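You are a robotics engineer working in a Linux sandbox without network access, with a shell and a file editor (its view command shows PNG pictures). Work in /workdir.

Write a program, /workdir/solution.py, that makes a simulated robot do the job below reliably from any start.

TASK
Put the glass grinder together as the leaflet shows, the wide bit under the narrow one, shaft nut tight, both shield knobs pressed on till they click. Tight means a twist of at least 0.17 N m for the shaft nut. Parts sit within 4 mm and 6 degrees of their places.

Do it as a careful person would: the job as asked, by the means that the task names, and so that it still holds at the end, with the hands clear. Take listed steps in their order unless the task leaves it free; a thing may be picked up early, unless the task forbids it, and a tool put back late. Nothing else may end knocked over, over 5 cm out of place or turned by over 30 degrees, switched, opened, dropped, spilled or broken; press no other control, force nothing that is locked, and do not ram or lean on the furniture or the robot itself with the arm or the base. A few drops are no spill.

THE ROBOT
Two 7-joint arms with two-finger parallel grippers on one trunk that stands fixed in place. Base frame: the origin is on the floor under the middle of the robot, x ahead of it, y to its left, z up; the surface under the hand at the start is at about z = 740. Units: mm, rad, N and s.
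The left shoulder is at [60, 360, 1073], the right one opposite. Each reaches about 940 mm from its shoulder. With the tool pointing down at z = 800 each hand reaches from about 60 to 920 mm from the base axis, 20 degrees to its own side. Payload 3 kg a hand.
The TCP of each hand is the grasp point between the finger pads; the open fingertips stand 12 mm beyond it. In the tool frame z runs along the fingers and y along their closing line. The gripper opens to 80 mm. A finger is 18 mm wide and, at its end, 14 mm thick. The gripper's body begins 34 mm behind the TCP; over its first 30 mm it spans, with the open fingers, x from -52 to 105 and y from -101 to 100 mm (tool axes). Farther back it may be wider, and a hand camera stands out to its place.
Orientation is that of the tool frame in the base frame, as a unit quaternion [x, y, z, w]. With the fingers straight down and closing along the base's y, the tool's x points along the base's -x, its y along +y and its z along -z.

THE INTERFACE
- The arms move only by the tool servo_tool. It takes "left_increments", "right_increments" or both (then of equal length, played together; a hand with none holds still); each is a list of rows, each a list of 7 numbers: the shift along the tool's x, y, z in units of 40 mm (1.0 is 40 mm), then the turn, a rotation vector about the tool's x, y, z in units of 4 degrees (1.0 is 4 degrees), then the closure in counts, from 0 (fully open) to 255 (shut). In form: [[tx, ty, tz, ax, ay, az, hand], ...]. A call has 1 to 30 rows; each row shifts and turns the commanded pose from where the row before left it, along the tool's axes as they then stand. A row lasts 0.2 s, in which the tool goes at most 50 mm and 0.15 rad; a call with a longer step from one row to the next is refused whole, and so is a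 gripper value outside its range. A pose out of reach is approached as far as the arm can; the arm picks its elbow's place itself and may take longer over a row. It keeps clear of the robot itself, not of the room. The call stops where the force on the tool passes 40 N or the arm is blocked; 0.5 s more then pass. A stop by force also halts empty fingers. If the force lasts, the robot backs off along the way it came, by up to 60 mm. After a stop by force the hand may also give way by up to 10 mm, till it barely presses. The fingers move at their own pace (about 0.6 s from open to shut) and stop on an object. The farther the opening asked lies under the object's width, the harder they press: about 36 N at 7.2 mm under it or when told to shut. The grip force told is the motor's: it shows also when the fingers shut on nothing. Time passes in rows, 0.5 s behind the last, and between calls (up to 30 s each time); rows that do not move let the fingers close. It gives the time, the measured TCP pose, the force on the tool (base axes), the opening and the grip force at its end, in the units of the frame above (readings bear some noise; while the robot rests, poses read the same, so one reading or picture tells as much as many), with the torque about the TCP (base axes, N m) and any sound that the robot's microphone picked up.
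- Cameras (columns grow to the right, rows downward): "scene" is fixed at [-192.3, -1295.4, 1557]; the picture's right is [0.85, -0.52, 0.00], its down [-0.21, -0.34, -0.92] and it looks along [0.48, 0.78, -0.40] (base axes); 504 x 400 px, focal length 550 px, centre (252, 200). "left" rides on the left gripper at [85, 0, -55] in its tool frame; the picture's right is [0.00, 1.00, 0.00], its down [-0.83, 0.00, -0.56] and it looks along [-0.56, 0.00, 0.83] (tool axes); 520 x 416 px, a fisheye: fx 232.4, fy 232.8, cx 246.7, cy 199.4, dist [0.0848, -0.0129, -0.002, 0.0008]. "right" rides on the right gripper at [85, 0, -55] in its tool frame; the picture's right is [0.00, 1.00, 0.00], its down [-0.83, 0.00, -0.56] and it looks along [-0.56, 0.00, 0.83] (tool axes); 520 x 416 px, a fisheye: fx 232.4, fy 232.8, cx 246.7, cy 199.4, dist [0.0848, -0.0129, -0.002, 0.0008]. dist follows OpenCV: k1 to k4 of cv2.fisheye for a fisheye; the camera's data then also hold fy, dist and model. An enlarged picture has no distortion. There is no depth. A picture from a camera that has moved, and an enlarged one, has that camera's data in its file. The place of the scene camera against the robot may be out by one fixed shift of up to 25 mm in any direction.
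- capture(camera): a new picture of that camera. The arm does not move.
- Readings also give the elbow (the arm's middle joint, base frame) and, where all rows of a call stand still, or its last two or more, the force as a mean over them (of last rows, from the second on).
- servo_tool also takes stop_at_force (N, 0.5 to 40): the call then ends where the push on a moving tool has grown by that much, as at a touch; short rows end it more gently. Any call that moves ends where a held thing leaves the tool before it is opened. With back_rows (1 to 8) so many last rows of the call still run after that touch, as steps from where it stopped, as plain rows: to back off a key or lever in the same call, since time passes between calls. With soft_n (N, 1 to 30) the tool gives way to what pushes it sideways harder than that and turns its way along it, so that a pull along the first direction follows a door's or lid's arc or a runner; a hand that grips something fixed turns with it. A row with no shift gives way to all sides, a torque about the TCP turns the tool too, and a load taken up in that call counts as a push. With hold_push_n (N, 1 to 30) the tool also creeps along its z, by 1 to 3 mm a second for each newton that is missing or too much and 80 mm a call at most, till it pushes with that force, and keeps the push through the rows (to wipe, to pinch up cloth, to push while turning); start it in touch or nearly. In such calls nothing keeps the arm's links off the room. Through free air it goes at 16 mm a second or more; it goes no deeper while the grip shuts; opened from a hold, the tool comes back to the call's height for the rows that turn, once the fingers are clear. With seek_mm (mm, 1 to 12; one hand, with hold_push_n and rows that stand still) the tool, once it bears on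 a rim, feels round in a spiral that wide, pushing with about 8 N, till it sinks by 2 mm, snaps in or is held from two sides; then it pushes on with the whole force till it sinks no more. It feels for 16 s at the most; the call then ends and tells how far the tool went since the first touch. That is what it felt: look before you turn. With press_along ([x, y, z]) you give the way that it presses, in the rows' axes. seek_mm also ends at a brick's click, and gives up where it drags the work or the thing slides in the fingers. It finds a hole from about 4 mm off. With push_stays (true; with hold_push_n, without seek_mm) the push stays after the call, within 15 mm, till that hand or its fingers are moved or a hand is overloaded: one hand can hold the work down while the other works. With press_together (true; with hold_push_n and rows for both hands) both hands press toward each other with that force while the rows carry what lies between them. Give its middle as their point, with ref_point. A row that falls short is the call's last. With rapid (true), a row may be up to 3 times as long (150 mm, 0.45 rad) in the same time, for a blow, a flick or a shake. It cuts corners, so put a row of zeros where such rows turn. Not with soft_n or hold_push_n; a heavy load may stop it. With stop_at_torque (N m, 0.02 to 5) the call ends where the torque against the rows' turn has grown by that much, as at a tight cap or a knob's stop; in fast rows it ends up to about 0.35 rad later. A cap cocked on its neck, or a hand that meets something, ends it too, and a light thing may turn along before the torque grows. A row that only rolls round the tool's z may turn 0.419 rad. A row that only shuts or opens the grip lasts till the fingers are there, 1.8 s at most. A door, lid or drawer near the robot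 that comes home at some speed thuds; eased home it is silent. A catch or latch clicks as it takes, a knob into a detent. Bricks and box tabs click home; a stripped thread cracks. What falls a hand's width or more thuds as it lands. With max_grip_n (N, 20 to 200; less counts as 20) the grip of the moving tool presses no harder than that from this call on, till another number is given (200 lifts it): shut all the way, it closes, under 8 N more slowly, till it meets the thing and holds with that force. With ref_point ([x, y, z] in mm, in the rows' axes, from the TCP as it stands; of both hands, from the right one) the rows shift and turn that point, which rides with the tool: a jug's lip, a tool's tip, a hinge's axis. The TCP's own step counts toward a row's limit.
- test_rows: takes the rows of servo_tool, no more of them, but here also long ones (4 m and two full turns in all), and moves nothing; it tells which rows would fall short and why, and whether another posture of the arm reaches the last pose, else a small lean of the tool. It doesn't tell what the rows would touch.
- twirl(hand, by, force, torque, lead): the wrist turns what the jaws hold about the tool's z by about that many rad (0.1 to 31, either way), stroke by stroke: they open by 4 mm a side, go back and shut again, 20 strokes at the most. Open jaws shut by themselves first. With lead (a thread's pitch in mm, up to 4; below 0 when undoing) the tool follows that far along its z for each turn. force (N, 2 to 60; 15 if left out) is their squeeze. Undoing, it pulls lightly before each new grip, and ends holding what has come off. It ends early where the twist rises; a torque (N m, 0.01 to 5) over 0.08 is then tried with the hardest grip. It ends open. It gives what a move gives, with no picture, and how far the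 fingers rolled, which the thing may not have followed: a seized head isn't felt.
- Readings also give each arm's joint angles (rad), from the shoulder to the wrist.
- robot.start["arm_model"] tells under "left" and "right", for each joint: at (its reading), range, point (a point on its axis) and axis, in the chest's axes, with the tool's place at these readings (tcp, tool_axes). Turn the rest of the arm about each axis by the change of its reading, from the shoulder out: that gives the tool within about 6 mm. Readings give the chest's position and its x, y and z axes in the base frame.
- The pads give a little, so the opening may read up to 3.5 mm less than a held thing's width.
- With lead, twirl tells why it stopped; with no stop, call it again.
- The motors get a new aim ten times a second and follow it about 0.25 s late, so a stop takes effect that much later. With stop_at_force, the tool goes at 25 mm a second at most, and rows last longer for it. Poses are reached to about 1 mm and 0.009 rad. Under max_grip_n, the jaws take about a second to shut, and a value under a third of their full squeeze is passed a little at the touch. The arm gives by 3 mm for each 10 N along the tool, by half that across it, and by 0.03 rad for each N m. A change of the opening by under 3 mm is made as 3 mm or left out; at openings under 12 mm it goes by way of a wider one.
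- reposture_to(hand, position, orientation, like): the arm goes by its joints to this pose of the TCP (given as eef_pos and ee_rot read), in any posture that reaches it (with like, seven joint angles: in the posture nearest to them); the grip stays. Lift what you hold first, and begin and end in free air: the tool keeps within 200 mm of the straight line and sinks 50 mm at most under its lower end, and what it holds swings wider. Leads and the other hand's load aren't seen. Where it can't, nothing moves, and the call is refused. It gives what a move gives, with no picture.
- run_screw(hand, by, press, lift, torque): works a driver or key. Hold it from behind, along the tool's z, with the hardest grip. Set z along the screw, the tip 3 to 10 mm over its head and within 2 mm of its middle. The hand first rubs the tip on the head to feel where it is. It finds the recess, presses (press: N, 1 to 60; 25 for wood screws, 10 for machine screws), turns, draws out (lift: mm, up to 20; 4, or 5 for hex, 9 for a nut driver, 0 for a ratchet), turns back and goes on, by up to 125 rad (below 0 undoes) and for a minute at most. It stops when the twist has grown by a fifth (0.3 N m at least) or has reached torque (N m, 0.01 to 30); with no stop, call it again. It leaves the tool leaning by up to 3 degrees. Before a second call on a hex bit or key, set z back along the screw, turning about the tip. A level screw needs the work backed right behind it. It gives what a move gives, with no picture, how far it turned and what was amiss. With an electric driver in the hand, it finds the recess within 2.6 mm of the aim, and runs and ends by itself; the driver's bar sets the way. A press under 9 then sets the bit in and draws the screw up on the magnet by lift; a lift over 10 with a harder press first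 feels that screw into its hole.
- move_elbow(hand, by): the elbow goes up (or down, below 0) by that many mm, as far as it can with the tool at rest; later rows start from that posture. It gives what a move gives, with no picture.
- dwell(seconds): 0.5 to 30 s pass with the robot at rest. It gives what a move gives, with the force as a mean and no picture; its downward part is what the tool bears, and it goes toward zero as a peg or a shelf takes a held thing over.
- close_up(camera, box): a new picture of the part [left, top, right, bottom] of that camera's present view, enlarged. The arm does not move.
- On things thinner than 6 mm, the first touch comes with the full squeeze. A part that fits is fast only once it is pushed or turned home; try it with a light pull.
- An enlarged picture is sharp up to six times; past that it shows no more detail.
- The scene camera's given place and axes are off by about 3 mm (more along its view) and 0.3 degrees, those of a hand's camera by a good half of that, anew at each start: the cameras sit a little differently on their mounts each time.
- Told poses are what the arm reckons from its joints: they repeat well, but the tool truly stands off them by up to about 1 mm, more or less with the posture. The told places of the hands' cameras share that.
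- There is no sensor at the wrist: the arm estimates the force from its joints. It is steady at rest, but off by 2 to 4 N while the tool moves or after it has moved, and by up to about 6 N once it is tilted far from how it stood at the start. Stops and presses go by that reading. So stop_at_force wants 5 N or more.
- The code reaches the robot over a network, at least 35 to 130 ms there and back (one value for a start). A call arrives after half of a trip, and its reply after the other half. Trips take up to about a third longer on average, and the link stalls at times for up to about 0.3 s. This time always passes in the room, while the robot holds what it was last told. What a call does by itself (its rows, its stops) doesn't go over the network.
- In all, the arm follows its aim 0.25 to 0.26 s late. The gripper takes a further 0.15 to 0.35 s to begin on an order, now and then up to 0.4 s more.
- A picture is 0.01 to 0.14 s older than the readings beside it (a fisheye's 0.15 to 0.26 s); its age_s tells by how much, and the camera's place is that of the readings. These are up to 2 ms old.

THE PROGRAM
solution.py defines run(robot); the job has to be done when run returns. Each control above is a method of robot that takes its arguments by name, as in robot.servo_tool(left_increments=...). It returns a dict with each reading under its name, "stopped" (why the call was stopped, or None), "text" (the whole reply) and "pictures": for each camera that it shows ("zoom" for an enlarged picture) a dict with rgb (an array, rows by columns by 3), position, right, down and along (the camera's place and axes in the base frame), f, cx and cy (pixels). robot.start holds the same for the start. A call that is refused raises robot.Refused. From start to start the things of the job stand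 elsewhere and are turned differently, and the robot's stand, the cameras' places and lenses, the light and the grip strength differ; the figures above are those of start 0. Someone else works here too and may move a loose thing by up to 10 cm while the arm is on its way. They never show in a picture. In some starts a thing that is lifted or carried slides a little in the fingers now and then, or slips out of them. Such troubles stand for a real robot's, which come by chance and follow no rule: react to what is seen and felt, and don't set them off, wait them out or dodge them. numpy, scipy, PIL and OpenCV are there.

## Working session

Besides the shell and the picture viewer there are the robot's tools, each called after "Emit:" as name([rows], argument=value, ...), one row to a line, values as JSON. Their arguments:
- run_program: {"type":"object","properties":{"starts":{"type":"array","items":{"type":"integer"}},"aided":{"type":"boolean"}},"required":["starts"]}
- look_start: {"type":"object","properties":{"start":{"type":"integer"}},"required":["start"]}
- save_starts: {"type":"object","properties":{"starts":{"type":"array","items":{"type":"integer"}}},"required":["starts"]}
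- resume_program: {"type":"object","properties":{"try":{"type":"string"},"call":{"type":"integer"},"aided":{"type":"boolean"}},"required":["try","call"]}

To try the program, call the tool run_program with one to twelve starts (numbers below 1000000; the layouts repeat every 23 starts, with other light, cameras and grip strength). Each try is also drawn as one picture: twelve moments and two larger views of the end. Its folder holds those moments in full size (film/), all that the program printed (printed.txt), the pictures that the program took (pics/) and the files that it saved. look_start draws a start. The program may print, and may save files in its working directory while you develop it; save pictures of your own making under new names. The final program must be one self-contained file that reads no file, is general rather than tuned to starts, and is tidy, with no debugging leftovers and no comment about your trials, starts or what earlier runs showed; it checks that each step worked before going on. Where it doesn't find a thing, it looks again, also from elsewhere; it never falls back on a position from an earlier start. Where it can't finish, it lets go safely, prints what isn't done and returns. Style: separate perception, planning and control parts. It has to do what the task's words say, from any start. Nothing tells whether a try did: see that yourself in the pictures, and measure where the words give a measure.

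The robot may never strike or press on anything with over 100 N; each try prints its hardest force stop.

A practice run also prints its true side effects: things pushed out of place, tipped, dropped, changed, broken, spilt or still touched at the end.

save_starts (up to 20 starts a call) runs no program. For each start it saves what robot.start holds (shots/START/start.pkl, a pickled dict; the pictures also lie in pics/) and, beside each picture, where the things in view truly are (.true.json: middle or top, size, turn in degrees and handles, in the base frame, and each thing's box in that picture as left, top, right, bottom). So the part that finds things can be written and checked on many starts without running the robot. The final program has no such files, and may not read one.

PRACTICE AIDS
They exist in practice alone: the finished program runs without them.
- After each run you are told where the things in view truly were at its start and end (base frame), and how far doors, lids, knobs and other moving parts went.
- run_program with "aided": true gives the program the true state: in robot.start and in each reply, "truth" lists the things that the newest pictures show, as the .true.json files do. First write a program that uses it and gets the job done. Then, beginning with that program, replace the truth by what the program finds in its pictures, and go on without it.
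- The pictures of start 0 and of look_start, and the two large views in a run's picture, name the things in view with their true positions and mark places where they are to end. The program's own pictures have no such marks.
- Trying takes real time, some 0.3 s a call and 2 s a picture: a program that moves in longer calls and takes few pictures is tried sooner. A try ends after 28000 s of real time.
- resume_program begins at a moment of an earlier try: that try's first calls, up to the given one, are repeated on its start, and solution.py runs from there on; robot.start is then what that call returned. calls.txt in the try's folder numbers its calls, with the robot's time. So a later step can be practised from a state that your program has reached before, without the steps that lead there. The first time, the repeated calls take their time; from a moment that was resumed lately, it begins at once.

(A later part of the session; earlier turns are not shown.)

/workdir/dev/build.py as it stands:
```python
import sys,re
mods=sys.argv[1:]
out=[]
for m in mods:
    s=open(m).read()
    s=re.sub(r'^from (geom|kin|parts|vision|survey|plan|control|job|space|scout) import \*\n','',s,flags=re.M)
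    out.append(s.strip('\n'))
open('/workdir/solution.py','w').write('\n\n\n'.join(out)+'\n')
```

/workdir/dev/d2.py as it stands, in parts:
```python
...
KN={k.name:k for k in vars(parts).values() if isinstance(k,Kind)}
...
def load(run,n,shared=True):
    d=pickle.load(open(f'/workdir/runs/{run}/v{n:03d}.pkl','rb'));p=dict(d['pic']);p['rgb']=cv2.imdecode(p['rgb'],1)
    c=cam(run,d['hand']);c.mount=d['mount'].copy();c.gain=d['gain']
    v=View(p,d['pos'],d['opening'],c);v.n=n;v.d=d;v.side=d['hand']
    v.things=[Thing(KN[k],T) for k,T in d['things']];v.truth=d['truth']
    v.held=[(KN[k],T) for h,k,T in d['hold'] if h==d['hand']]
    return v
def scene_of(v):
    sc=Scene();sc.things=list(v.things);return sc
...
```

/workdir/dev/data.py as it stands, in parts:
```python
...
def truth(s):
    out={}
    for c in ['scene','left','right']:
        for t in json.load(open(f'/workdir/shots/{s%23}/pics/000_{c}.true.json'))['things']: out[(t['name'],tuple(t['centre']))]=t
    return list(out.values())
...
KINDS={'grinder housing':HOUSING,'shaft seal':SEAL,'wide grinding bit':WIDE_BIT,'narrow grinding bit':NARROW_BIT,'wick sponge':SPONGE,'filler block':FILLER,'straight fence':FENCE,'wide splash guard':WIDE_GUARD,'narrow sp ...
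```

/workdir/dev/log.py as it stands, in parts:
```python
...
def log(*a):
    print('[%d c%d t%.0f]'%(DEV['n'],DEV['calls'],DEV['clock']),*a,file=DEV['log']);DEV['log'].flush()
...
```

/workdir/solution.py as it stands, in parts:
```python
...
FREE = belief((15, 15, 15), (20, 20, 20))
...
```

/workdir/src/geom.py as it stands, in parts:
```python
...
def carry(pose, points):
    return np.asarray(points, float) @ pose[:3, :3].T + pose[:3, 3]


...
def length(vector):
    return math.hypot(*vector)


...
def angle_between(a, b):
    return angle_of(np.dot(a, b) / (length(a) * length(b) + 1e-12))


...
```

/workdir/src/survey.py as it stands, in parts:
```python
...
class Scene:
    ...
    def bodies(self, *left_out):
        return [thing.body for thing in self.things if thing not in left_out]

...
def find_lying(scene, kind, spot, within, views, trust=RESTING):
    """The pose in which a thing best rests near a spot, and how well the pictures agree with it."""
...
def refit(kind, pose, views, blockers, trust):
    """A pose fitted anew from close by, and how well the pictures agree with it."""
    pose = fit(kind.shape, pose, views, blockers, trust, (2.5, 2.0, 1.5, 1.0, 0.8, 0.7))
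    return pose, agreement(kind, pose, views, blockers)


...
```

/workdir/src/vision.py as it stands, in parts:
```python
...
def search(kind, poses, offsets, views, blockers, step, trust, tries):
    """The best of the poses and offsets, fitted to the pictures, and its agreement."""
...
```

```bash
                doubtful.append(found)
    yield from sorted(doubtful, key=lambda found: -found[1])
E
python3 - <<'E'
s=open('/workdir/src/scout.py').read()
s=s.replace("SURE, LIKELY = 0.62, 0.45\n","")
s=s.replace('''        for pose, _ in find_candidates(self.scene, kind, views, rise, 8 if kind.can_be_set_down else 4)[:4]:
''','''        floors = self.scene.of_kind(BOARD) if kind.shape.radius < 60 else ()
        for pose, _ in itertools.islice(find_candidates(self.scene, kind, views, rise, floors), 4):
''')
s=s.replace('''        found = find_candidates(self.scene, kind, views, rise, 2)
        if not found or found[0][1] < 0.2:
            raise Mishap(f"the {kind.name} is not to be seen")
        return found[0][0]
''','''        pose, score = next(find_candidates(self.scene, kind, views, rise), (None, 0.0))
        if score < 0.2:
            raise Mishap(f"the {kind.name} is not to be seen")
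        return pose
''')
open('/workdir/src/scout.py','w').write(s)
E
cd dev; cat > t12.py <<'E'
# offline: wide-view candidates
from d2 import *
import time,resource
cv2.setNumThreads(1)
def go(run):
    s=int(run.split('start')[1]);V=[load(run,n) for n in range(18)];T=truth(s)
    for v in V: v.camera.mount=NOMINAL_MOUNT.copy()
    gains={load(run,n).side:load(run,n).d['gain'] for n in (18,23)}
    for v in V: v.camera.gain=gains[v.side];v.camera.mount=NOMINAL_MOUNT.copy()
    t0=time.process_time();sc=Scene();find_walls(sc,V);out=['%s walls %s'%(run,sc.high)]
    for k,rise in ((LEAFLET,130),(HOUSING,70),(loaded(BOARD,'wood'),14),(loaded(RACK,'yellow'),50),*[(k,min(np.ptp(k.shape.bounds,axis=0))*(0.2 if k.bears else 0.5)) for k in LOOSE_KINDS]):
        if k is TRAY and os.path.exists(f'../runs/{run}/v028.pkl'):
            calibrate(cam(run,'left'),sc.of_kind(HOUSING)[0],[load(run,n) for n in range(18,23)],[])
            calibrate(cam(run,'right'),sc.of_kind(BOARD)[0],[load(run,n) for n in range(23,28)],[])
        t=time.process_time();tr=[x for x in T if KINDS[x['name']] is k];txt=[];got=None
        for i,(p,q) in enumerate(itertools.islice(find_candidates(sc,k,V,rise,sc.of_kind(BOARD) if k.shape.radius<60 else ()),4)):
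            c=carry(p,k.shape.centre);e=min([length(c-x['centre']) for x in tr]) if tr else 0
            txt.append(('%.2f'%q)+('' if e<8 else '(X)')+('' if tr or k.shape.radius>30 else str(c[:2].round().astype(int))))
            if e<8: got=p;break
        out.append('%s %s%s %.1fs'%(k.name.split()[-1] if 'bit' not in k.name else k.name,' '.join(txt),'' if got is not None else ' MISSED',time.process_time()-t))
        if got is None: continue
        hold=[h for h in LOADS if h.name==k.name]
        if hold:
            sc.add(hold[0],got)
            for kk,o in LOADS[hold[0]]: sc.add(kk,got@shift(*o))
        else: sc.add(k,got)
    print('; '.join(out),'| total %.0fs rss %d'%(time.process_time()-t0,resource.getrusage(0).ru_maxrss/1024))
for r in sys.argv[1:]: go(r)
E
python3 -m cProfile -o /tmp/p.prof t12.py 012_start2 && python3 -c "
import pstats;pstats.Stats('/tmp/p.prof').sort_stats('tottime').print_stats(14)" | tail -20 | cut -c1-140
```

```text
012_start2 walls [1048.  848.]; leaflet 1.00 0.1s; housing 0.40 0.4s; board 0.43 0.3s; rack 0.50 0.3s; tray 0.37 0.4s; shield 0.72 0.6s; grid 0.64 0.2s; grid 0.80 0.3s; fence 0.79 0.4s; seal 0.54 0.1s; block 0.81 0.2s; sponge 0.90 0.2s; wide bit 0.44 0.1s; narrow bit 0.49 0.5s; nut 0.69[394 108] 0.2s; knob 0.68[719  43] 0.2s; knob 0.58[656  10] 0.2s | total 5s rss 188
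   Ordered by: internal time
   List reduced from 2396 to 14 due to restriction <14>

   ncalls  tottime  percall  cumtime  percall filename:lineno(function)
    95408    0.664    0.000    0.664    0.000 {method 'reduce' of 'numpy.ufunc' objects}
     9984    0.385    0.000    0.385    0.000 {remap}
    11912    0.380    0.000    1.282    0.000 /workdir/src/geom.py:242(hides)
       33    0.307    0.009    2.343    0.071 /workdir/src/vision.py:285(scan)
     3444    0.269    0.000    1.011    0.000 /workdir/src/geom.py:267(outline)
     1213    0.236    0.000    0.236    0.000 {GaussianBlur}
     1488    0.226    0.000    0.951    0.001 /workdir/src/vision.py:156(nearest_edges)
    24210    0.195    0.000    0.195    0.000 /workdir/src/geom.py:254(<genexpr>)
     4464    0.180    0.000    0.498    0.000 /workdir/src/vision.py:163(<genexpr>)
    59659    0.178    0.000    0.188    0.000 /workdir/src/geom.py:47(carry)
    40761    0.175    0.000    0.175    0.000 {built-in method numpy._core._multiarray_umath.c_einsum}
      819    0.166    0.000    0.166    0.000 {transform}
       32    0.143    0.004    0.143    0.004 {imdecode}
     7845    0.123    0.000    0.123    0.000 {method 'take' of 'numpy.ndarray' objects}
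```

```bash
cd /workdir/dev; python3 t12.py 012_start0 012_start1 012_start3 012_start7 > /tmp/a.txt 2>&1 & python3 t12.py 012_start8 012_start13 012_start15 011_start5 > /tmp/b.txt 2>&1; wait; cat /tmp/a.txt /tmp/b.txt | sed -E 's/ [0-9]+\.[0-9]s;/;/g'
cat > t13.py <<'E'
# offline: close-up examine replay
from d2 import *
import re,time
cv2.setNumThreads(1)
for run in sys.argv[1:]:
    T=truth(int(run.split('start')[1]))
    for line in open(f'../runs/{run}/log.txt'):
        m=re.search(r'examine (.*?) \[(.*?)\].*score (\S+) \[(.*?)\]',line)
        if not m: continue
        k=KN[m[1]];c=np.array(m[2].split(),float);V=[load(run,int(n)) for n in m[4].split(',')][:2];sc=scene_of(V[0]);t=time.process_time()
        tr=[x for x in T if KINDS[x['name']] is k];x=min(tr,key=lambda x:length(c-x['centre'])) if tr else None
        if x and length(c-x['centre'])<12: c=np.array(x['centre'])+(3,-3,0)
        p,q=find_lying(sc,k,c,10,V);p2,q2=refit(k,p,V,sc.bodies(),FREE)
        f=lambda p:'%s t%.0f'%((carry(p,k.shape.centre)-(x['centre'] if x else c)).round(1),angle_between(p[:3,2],Z))
        print(run[4:],k.name,V[0].n,'old',m[3],'| %.2f'%q,f(p),'| %.2f'%q2,f(p2),'| true tilt',x and x['tilt'],'%.1fs'%(time.process_time()-t))
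E
python3 t13.py 012_start2 012_start3 012_start0 011_start5
```

```text
012_start0 walls [1048.  800.]; leaflet 1.00; housing 0.38; board 0.58; rack 0.61; tray 0.60; shield 0.43(X) 0.83; grid 0.80; grid 0.79; fence 0.69; seal 0.77; block 0.86; sponge 0.61; wide bit 0.41; narrow bit 0.67; nut 0.79[ 711 -273]; knob 0.84[595  52]; knob 0.75[ 827 -280] 0.2s | total 5s rss 187
012_start1 walls [1096.  744.]; leaflet 0.90; housing 0.56; board 0.59; rack 0.52; tray 0.41; shield 0.50(X) 0.83; grid 0.88; grid 0.61; fence 0.70; seal 0.75; block 0.67; sponge 0.80; wide bit 0.35; narrow bit 0.47; nut 0.72[ 476 -162]; knob 0.76[508 -23]; knob 0.44[273 266] 0.2s | total 5s rss 187
012_start3 walls [1048.  848.]; leaflet 0.52; housing 0.43; board 0.53; rack 0.53; tray 0.62; shield 0.34(X) 0.25(X) 0.25(X) MISSED; grid 0.72; grid 0.73; fence 0.47(X) 0.07(X) 0.04(X) MISSED; seal 0.69; block 0.56; sponge 0.83; wide bit 0.54; narrow bit 0.38; nut 0.53[739 -28]; knob 0.72[814  54]; knob 0.64[488  79] 0.2s | total 6s rss 187
012_start7 walls [1048.  792.]; leaflet 0.62; housing 0.50; board 0.61; rack 0.51; tray 0.63; shield 0.92; grid 0.86; grid 0.86; fence 0.65; seal 0.74; block 0.72; sponge 0.73; wide bit 0.42(X) 0.35; narrow bit 0.49; nut 0.71[ 712 -283]; knob 0.75[ 667 -280]; knob 0.57[ 607 -196] 0.2s | total 5s rss 190
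012_start8 walls [1048.  744.]; leaflet 0.71; housing 0.46; board 0.57; rack 0.55; tray 0.52; shield 0.89; grid 0.82; grid 0.83; fence 0.74; seal 0.76; block 0.78; sponge 0.91; wide bit 0.43; narrow bit 0.75; nut 0.81[ 620 -241]; knob 0.72[528  79]; knob 0.74[514 -37] 0.1s | total 4s rss 184
012_start13 walls [1048.  696.]; leaflet 0.92; housing 0.35; board 0.51; rack 0.49; tray 0.57; shield 0.56(X) 0.81; grid 0.82; grid 0.55; fence 0.61; seal 0.76; block 0.63; sponge 0.72; wide bit 0.34; narrow bit 0.33; nut 0.80[506  77]; knob 0.68[ 539 -332]; knob 0.69[ 795 -381] 0.2s | total 5s rss 184
012_start15 walls [1056.  792.]; leaflet 0.86; housing 0.42; board 0.54; rack 0.49; tray 0.55; shield 0.82; grid 0.84; grid 0.84; fence 0.60; seal 0.63; block 0.75; sponge 0.44(X) 0.15(X) 0.14(X) MISSED; wide bit 0.35; narrow bit 0.38(X) 0.35; nut 0.78[ 485 -230]; knob 0.57[684  35]; knob 0.54[ 580 -172] 0.1s | total 6s rss 189
011_start5 walls [1048.  696.]; leaflet 0.71; housing 0.22; board 0.65; rack 0.46; tray 0.64; shield 0.86; grid 0.86; grid 0.82; fence 0.75; seal 0.80; block 0.83; sponge 0.80; wide bit 0.38; narrow bit 0.76; nut 0.78[ 716 -266]; knob 0.77[ 441 -178]; knob 0.80[ 796 -358] 0.2s | total 5s rss 191
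start2 water tray 28 old 0.53 | 0.48 [ 0.6  0.6 -0.6] t0 | 0.49 [ 0.5  0.6 -0.7] t1 | true tilt 0 0.2s
start2 eye shield 31 old 0.71 | 0.73 [-0.2 -1.  -0.3] t1 | 0.73 [-0.2 -1.1 -0.3] t1 | true tilt 0 0.1s
start2 work grid 33 old 0.72 | 0.76 [-0.4  0.2 -0.2] t1 | 0.76 [-0.4  0.2 -0.3] t1 | true tilt 0 0.2s
start2 work grid 35 old 0.64 | 0.69 [-0.4  0.6 -0.1] t0 | 0.69 [-0.4  0.6 -0.1] t1 | true tilt 0 0.2s
start2 fence 37 old 0.75 | 0.73 [0.3 0.7 1.1] t1 | 0.76 [0.2 0.6 1.9] t3 | true tilt 0 0.2s
start2 shaft seal 39 old 0.65 | 0.60 [-0.2 -0.2 -2.2] t0 | 0.62 [-0.1 -0.3 -2.3] t2 | true tilt 0 0.1s
start2 filler block 42 old 0.90 | 0.90 [0.3 1.  0.7] t0 | 0.90 [0.4 1.  0.7] t0 | true tilt 0 0.1s
start2 wick sponge 44 old 0.87 | 0.90 [0.3 0.8 0.3] t0 | 0.90 [0.3 0.8 0.4] t0 | true tilt 0 0.1s
start2 wide bit 46 old 0.69 | 0.72 [-0.3  0.7  0.7] t0 | 0.67 [-0.2  0.7  0.7] t0 | true tilt 0 0.1s
start2 narrow bit 48 old 0.52 | 0.30 [ 262.2 -234.4   -1. ] t90 | 0.36 [ 262.5 -233.8   -1.6] t93 | true tilt 90 0.1s
start2 narrow bit 51 old 0.46 | 0.44 [ 346.4 -239.6    0.5] t90 | 0.43 [ 346.4 -239.5    0.5] t91 | true tilt 90 0.1s
start2 narrow bit 54 old 0.41 | 0.20 [ 306.9 -126.4    9.5] t90 | 0.16 [ 308.1 -126.4    8. ] t92 | true tilt 90 0.1s
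start2 narrow bit 57 old 0.37 | 0.27 [ 275.7 -177.5   10.2] t90 | 0.27 [ 274.7 -177.5    9.3] t97 | true tilt 90 0.1s
start2 shaft nut 60 old 0.69 | 0.73 [-0.  -0.   0.1] t0 | 0.72 [-0.   0.   0.1] t1 | true tilt None 0.1s
start2 shield knob 62 old 0.75 | 0.74 [-0. -0.  0.] t0 | 0.75 [ 0.  -0.   0.1] t1 | true tilt None 0.1s
start2 shield knob 64 old 0.22 | 0.28 [-2.8  0.2  0.3] t90 | 0.22 [-2.1  0.8 -0.4] t87 | true tilt None 0.1s
start2 shield knob 66 old 0.21 | 0.34 [ 6.5 -6.5 -8.4] t90 | 0.32 [ 7.  -6.5 -8.8] t95 | true tilt None 0.1s
start2 shield knob 68 old 0.76 | 0.77 [0. 0. 0.] t0 | 0.78 [-0.  0.  0.] t1 | true tilt None 0.1s
start3 water tray 28 old 0.67 | 0.59 [-1.5 -1.   0.4] t0 | 0.59 [-1.5 -1.   0.4] t0 | true tilt 0 0.2s
start3 eye shield 30 old 0.73 | 0.75 [-0.  -1.5  0.2] t0 | 0.75 [-0.  -1.5  0.2] t0 | true tilt 0 0.1s
start3 work grid 32 old 0.82 | 0.84 [-2.  -0.7  1. ] t1 | 0.84 [-2.  -0.7  1. ] t1 | true tilt 0 0.2s
start3 work grid 34 old 0.75 | 0.76 [-0.8 -0.9  0.9] t1 | 0.77 [-0.9 -0.7  0.8] t2 | true tilt 0 0.2s
start3 fence 36 old 0.71 | 0.71 [-0.9  1.   0.1] t0 | 0.83 [ 0.4  1.2 -0.3] t8 | true tilt 0 0.2s
start3 shaft seal 38 old 0.73 | 0.76 [-0.8  0.2  0.5] t0 | 0.77 [-0.7  0.2  0.5] t1 | true tilt 0 0.1s
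start3 filler block 40 old 0.82 | 0.85 [-0.6 -0.5 -0.4] t90 | 0.88 [-0.7 -0.5 -0.3] t91 | true tilt 90 0.1s
start3 wick sponge 42 old 0.89 | 0.91 [-1.   0.   0.2] t0 | 0.91 [-1.   0.   0.2] t0 | true tilt 0 0.1s
start3 wide bit 44 old 0.64 | 0.60 [-0.6  0.   0.4] t0 | 0.59 [-0.7 -0.1  0.4] t1 | true tilt 0 0.1s
start3 narrow bit 46 old 0.31 | 0.41 [ 239.7 -205.5    0.3] t90 | 0.31 [ 242.  -201.4   -3. ] t86 | true tilt 90 0.1s
start3 narrow bit 49 old 0.39 | 0.43 [ 239.1 -204.    -1.4] t90 | 0.17 [ 240.4 -203.2   -2.1] t93 | true tilt 90 0.1s
start3 narrow bit 52 old 0.34 | 0.15 [ 198.1 -169.9   12.6] t90 | 0.16 [ 197.8 -170.2   13.4] t87 | true tilt 90 0.1s
start3 narrow bit 54 old 0.30 | 0.13 [ 173.3 -125.3   12.1] t90 | 0.18 [ 174.7 -124.7   11.1] t91 | true tilt 90 0.1s
start3 shaft nut 57 old 0.80 | 0.79 [-0.2 -1.1 -0.8] t0 | 0.82 [0.2 1.  0.8] t2 | true tilt None 0.0s
start3 shield knob 58 old 0.65 | 0.68 [0.  0.  0.1] t0 | 0.68 [0.1 0.  0.1] t1 | true tilt None 0.1s
start3 shield knob 60 old 0.34 | 0.28 [ 0.1  0.7 -2.2] t90 | 0.25 [-0.2  0.7 -2.5] t86 | true tilt None 0.1s
start3 shield knob 63 old 0.69 | 0.73 [-0.  -0.1 -0. ] t0 | 0.73 [-0.  -0.1 -0. ] t1 | true tilt None 0.1s
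start0 water tray 28 old 0.70 | 0.61 [ 1.8 -0.8 -0.5] t1 | 0.63 [ 1.6 -0.5 -0.5] t0 | true tilt 0 0.2s
start0 eye shield 30 old 0.87 | 0.88 [ 1.1  0.2 -0.3] t0 | 0.89 [ 1.1  0.2 -0.4] t0 | true tilt 0 0.1s
start0 work grid 32 old 0.74 | 0.74 [ 1.1 -0.   0.5] t0 | 0.79 [ 1.3 -0.   0.5] t0 | true tilt 0 0.2s
start0 work grid 34 old 0.80 | 0.61 [ 1.3 -0.2 -1.4] t2 | 0.74 [ 1.5 -0.3 -0.8] t1 | true tilt 0 0.1s
start0 fence 36 old 0.75 | 0.48 [-1.5  5.2 -7.1] t1 | 0.51 [-1.7  5.8 -6.8] t6 | true tilt 10 0.4s
start0 shaft seal 39 old 0.86 | 0.88 [ 0.4 -0.1 -0.5] t0 | 0.88 [ 0.4 -0.2 -0.5] t1 | true tilt 0 0.1s
start5 water tray 28 old 0.71 | 0.62 [-0.3 -0.  -0.1] t0 | 0.63 [-0.2 -0.1  0.1] t0 | true tilt 0 0.2s
start5 eye shield 30 old 0.94 | 0.95 [-0.1 -0.6  0.1] t0 | 0.95 [-0.1 -0.6  0.1] t0 | true tilt 0 0.1s
start5 work grid 32 old 0.84 | 0.85 [-0.  -0.5  1.1] t0 | 0.87 [-0.  -0.3  1.2] t0 | true tilt 0 0.2s
start5 work grid 34 old 0.80 | 0.82 [-0.2 -0.6  1. ] t1 | 0.82 [-0.2 -0.6  1.1] t1 | true tilt 0 0.2s
start5 fence 36 old 0.70 | 0.74 [ 0.1 -0.1 -0.5] t0 | 0.61 [ 0.7  1.7 -1. ] t11 | true tilt 0 0.2s
start5 shaft seal 38 old 0.85 | 0.86 [-0.1 -0.2 -0.3] t0 | 0.86 [-0.1 -0.1 -0.3] t1 | true tilt 0 0.1s
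```

```bash
cd /workdir; ls; wc -l src/*.py dev/*.py; cat dev/mk.sh
```

```text
dev
lay.py
lay2.py
pics
runs
shots
solution.py
src
start0
   126 src/control.py
   299 src/geom.py
   138 src/kin.py
   275 src/parts.py
   264 src/plan.py
   125 src/scout.py
   122 src/space.py
   153 src/survey.py
   376 src/vision.py
   110 dev/ba.py
     8 dev/build.py
    36 dev/d2.py
    29 dev/data.py
    65 dev/e1.py
    12 dev/e2.py
     4 dev/e3.py
    16 dev/fit1.py
    40 dev/fit2.py
   206 dev/geom_old.py
    62 dev/lib0.py
    42 dev/lib1.py
    68 dev/log.py
     9 dev/mont.py
    12 dev/pm.py
    82 dev/pmodels.py
    24 dev/t10.py
    13 dev/t11.py
    28 dev/t12.py
    15 dev/t13.py
    16 dev/t2.py
    19 dev/t3.py
    16 dev/t4.py
    20 dev/t5.py
    42 dev/t6.py
    14 dev/t7.py
    17 dev/t8.py
    24 dev/t9.py
    25 dev/t_kin.py
    20 dev/tri.py
  2972 total
#!/bin/sh
# usage: mk.sh extra dev files
cd /workdir/dev
M=""
for m in geom parts vision survey kin space plan control scout job; do [ -f ../src/$m.py ] && M="$M ../src/$m.py"; done
python3 build.py $M "$@" && python3 -c "import ast;ast.parse(open('/workdir/solution.py').read())" && wc -l /workdir/solution.py
```

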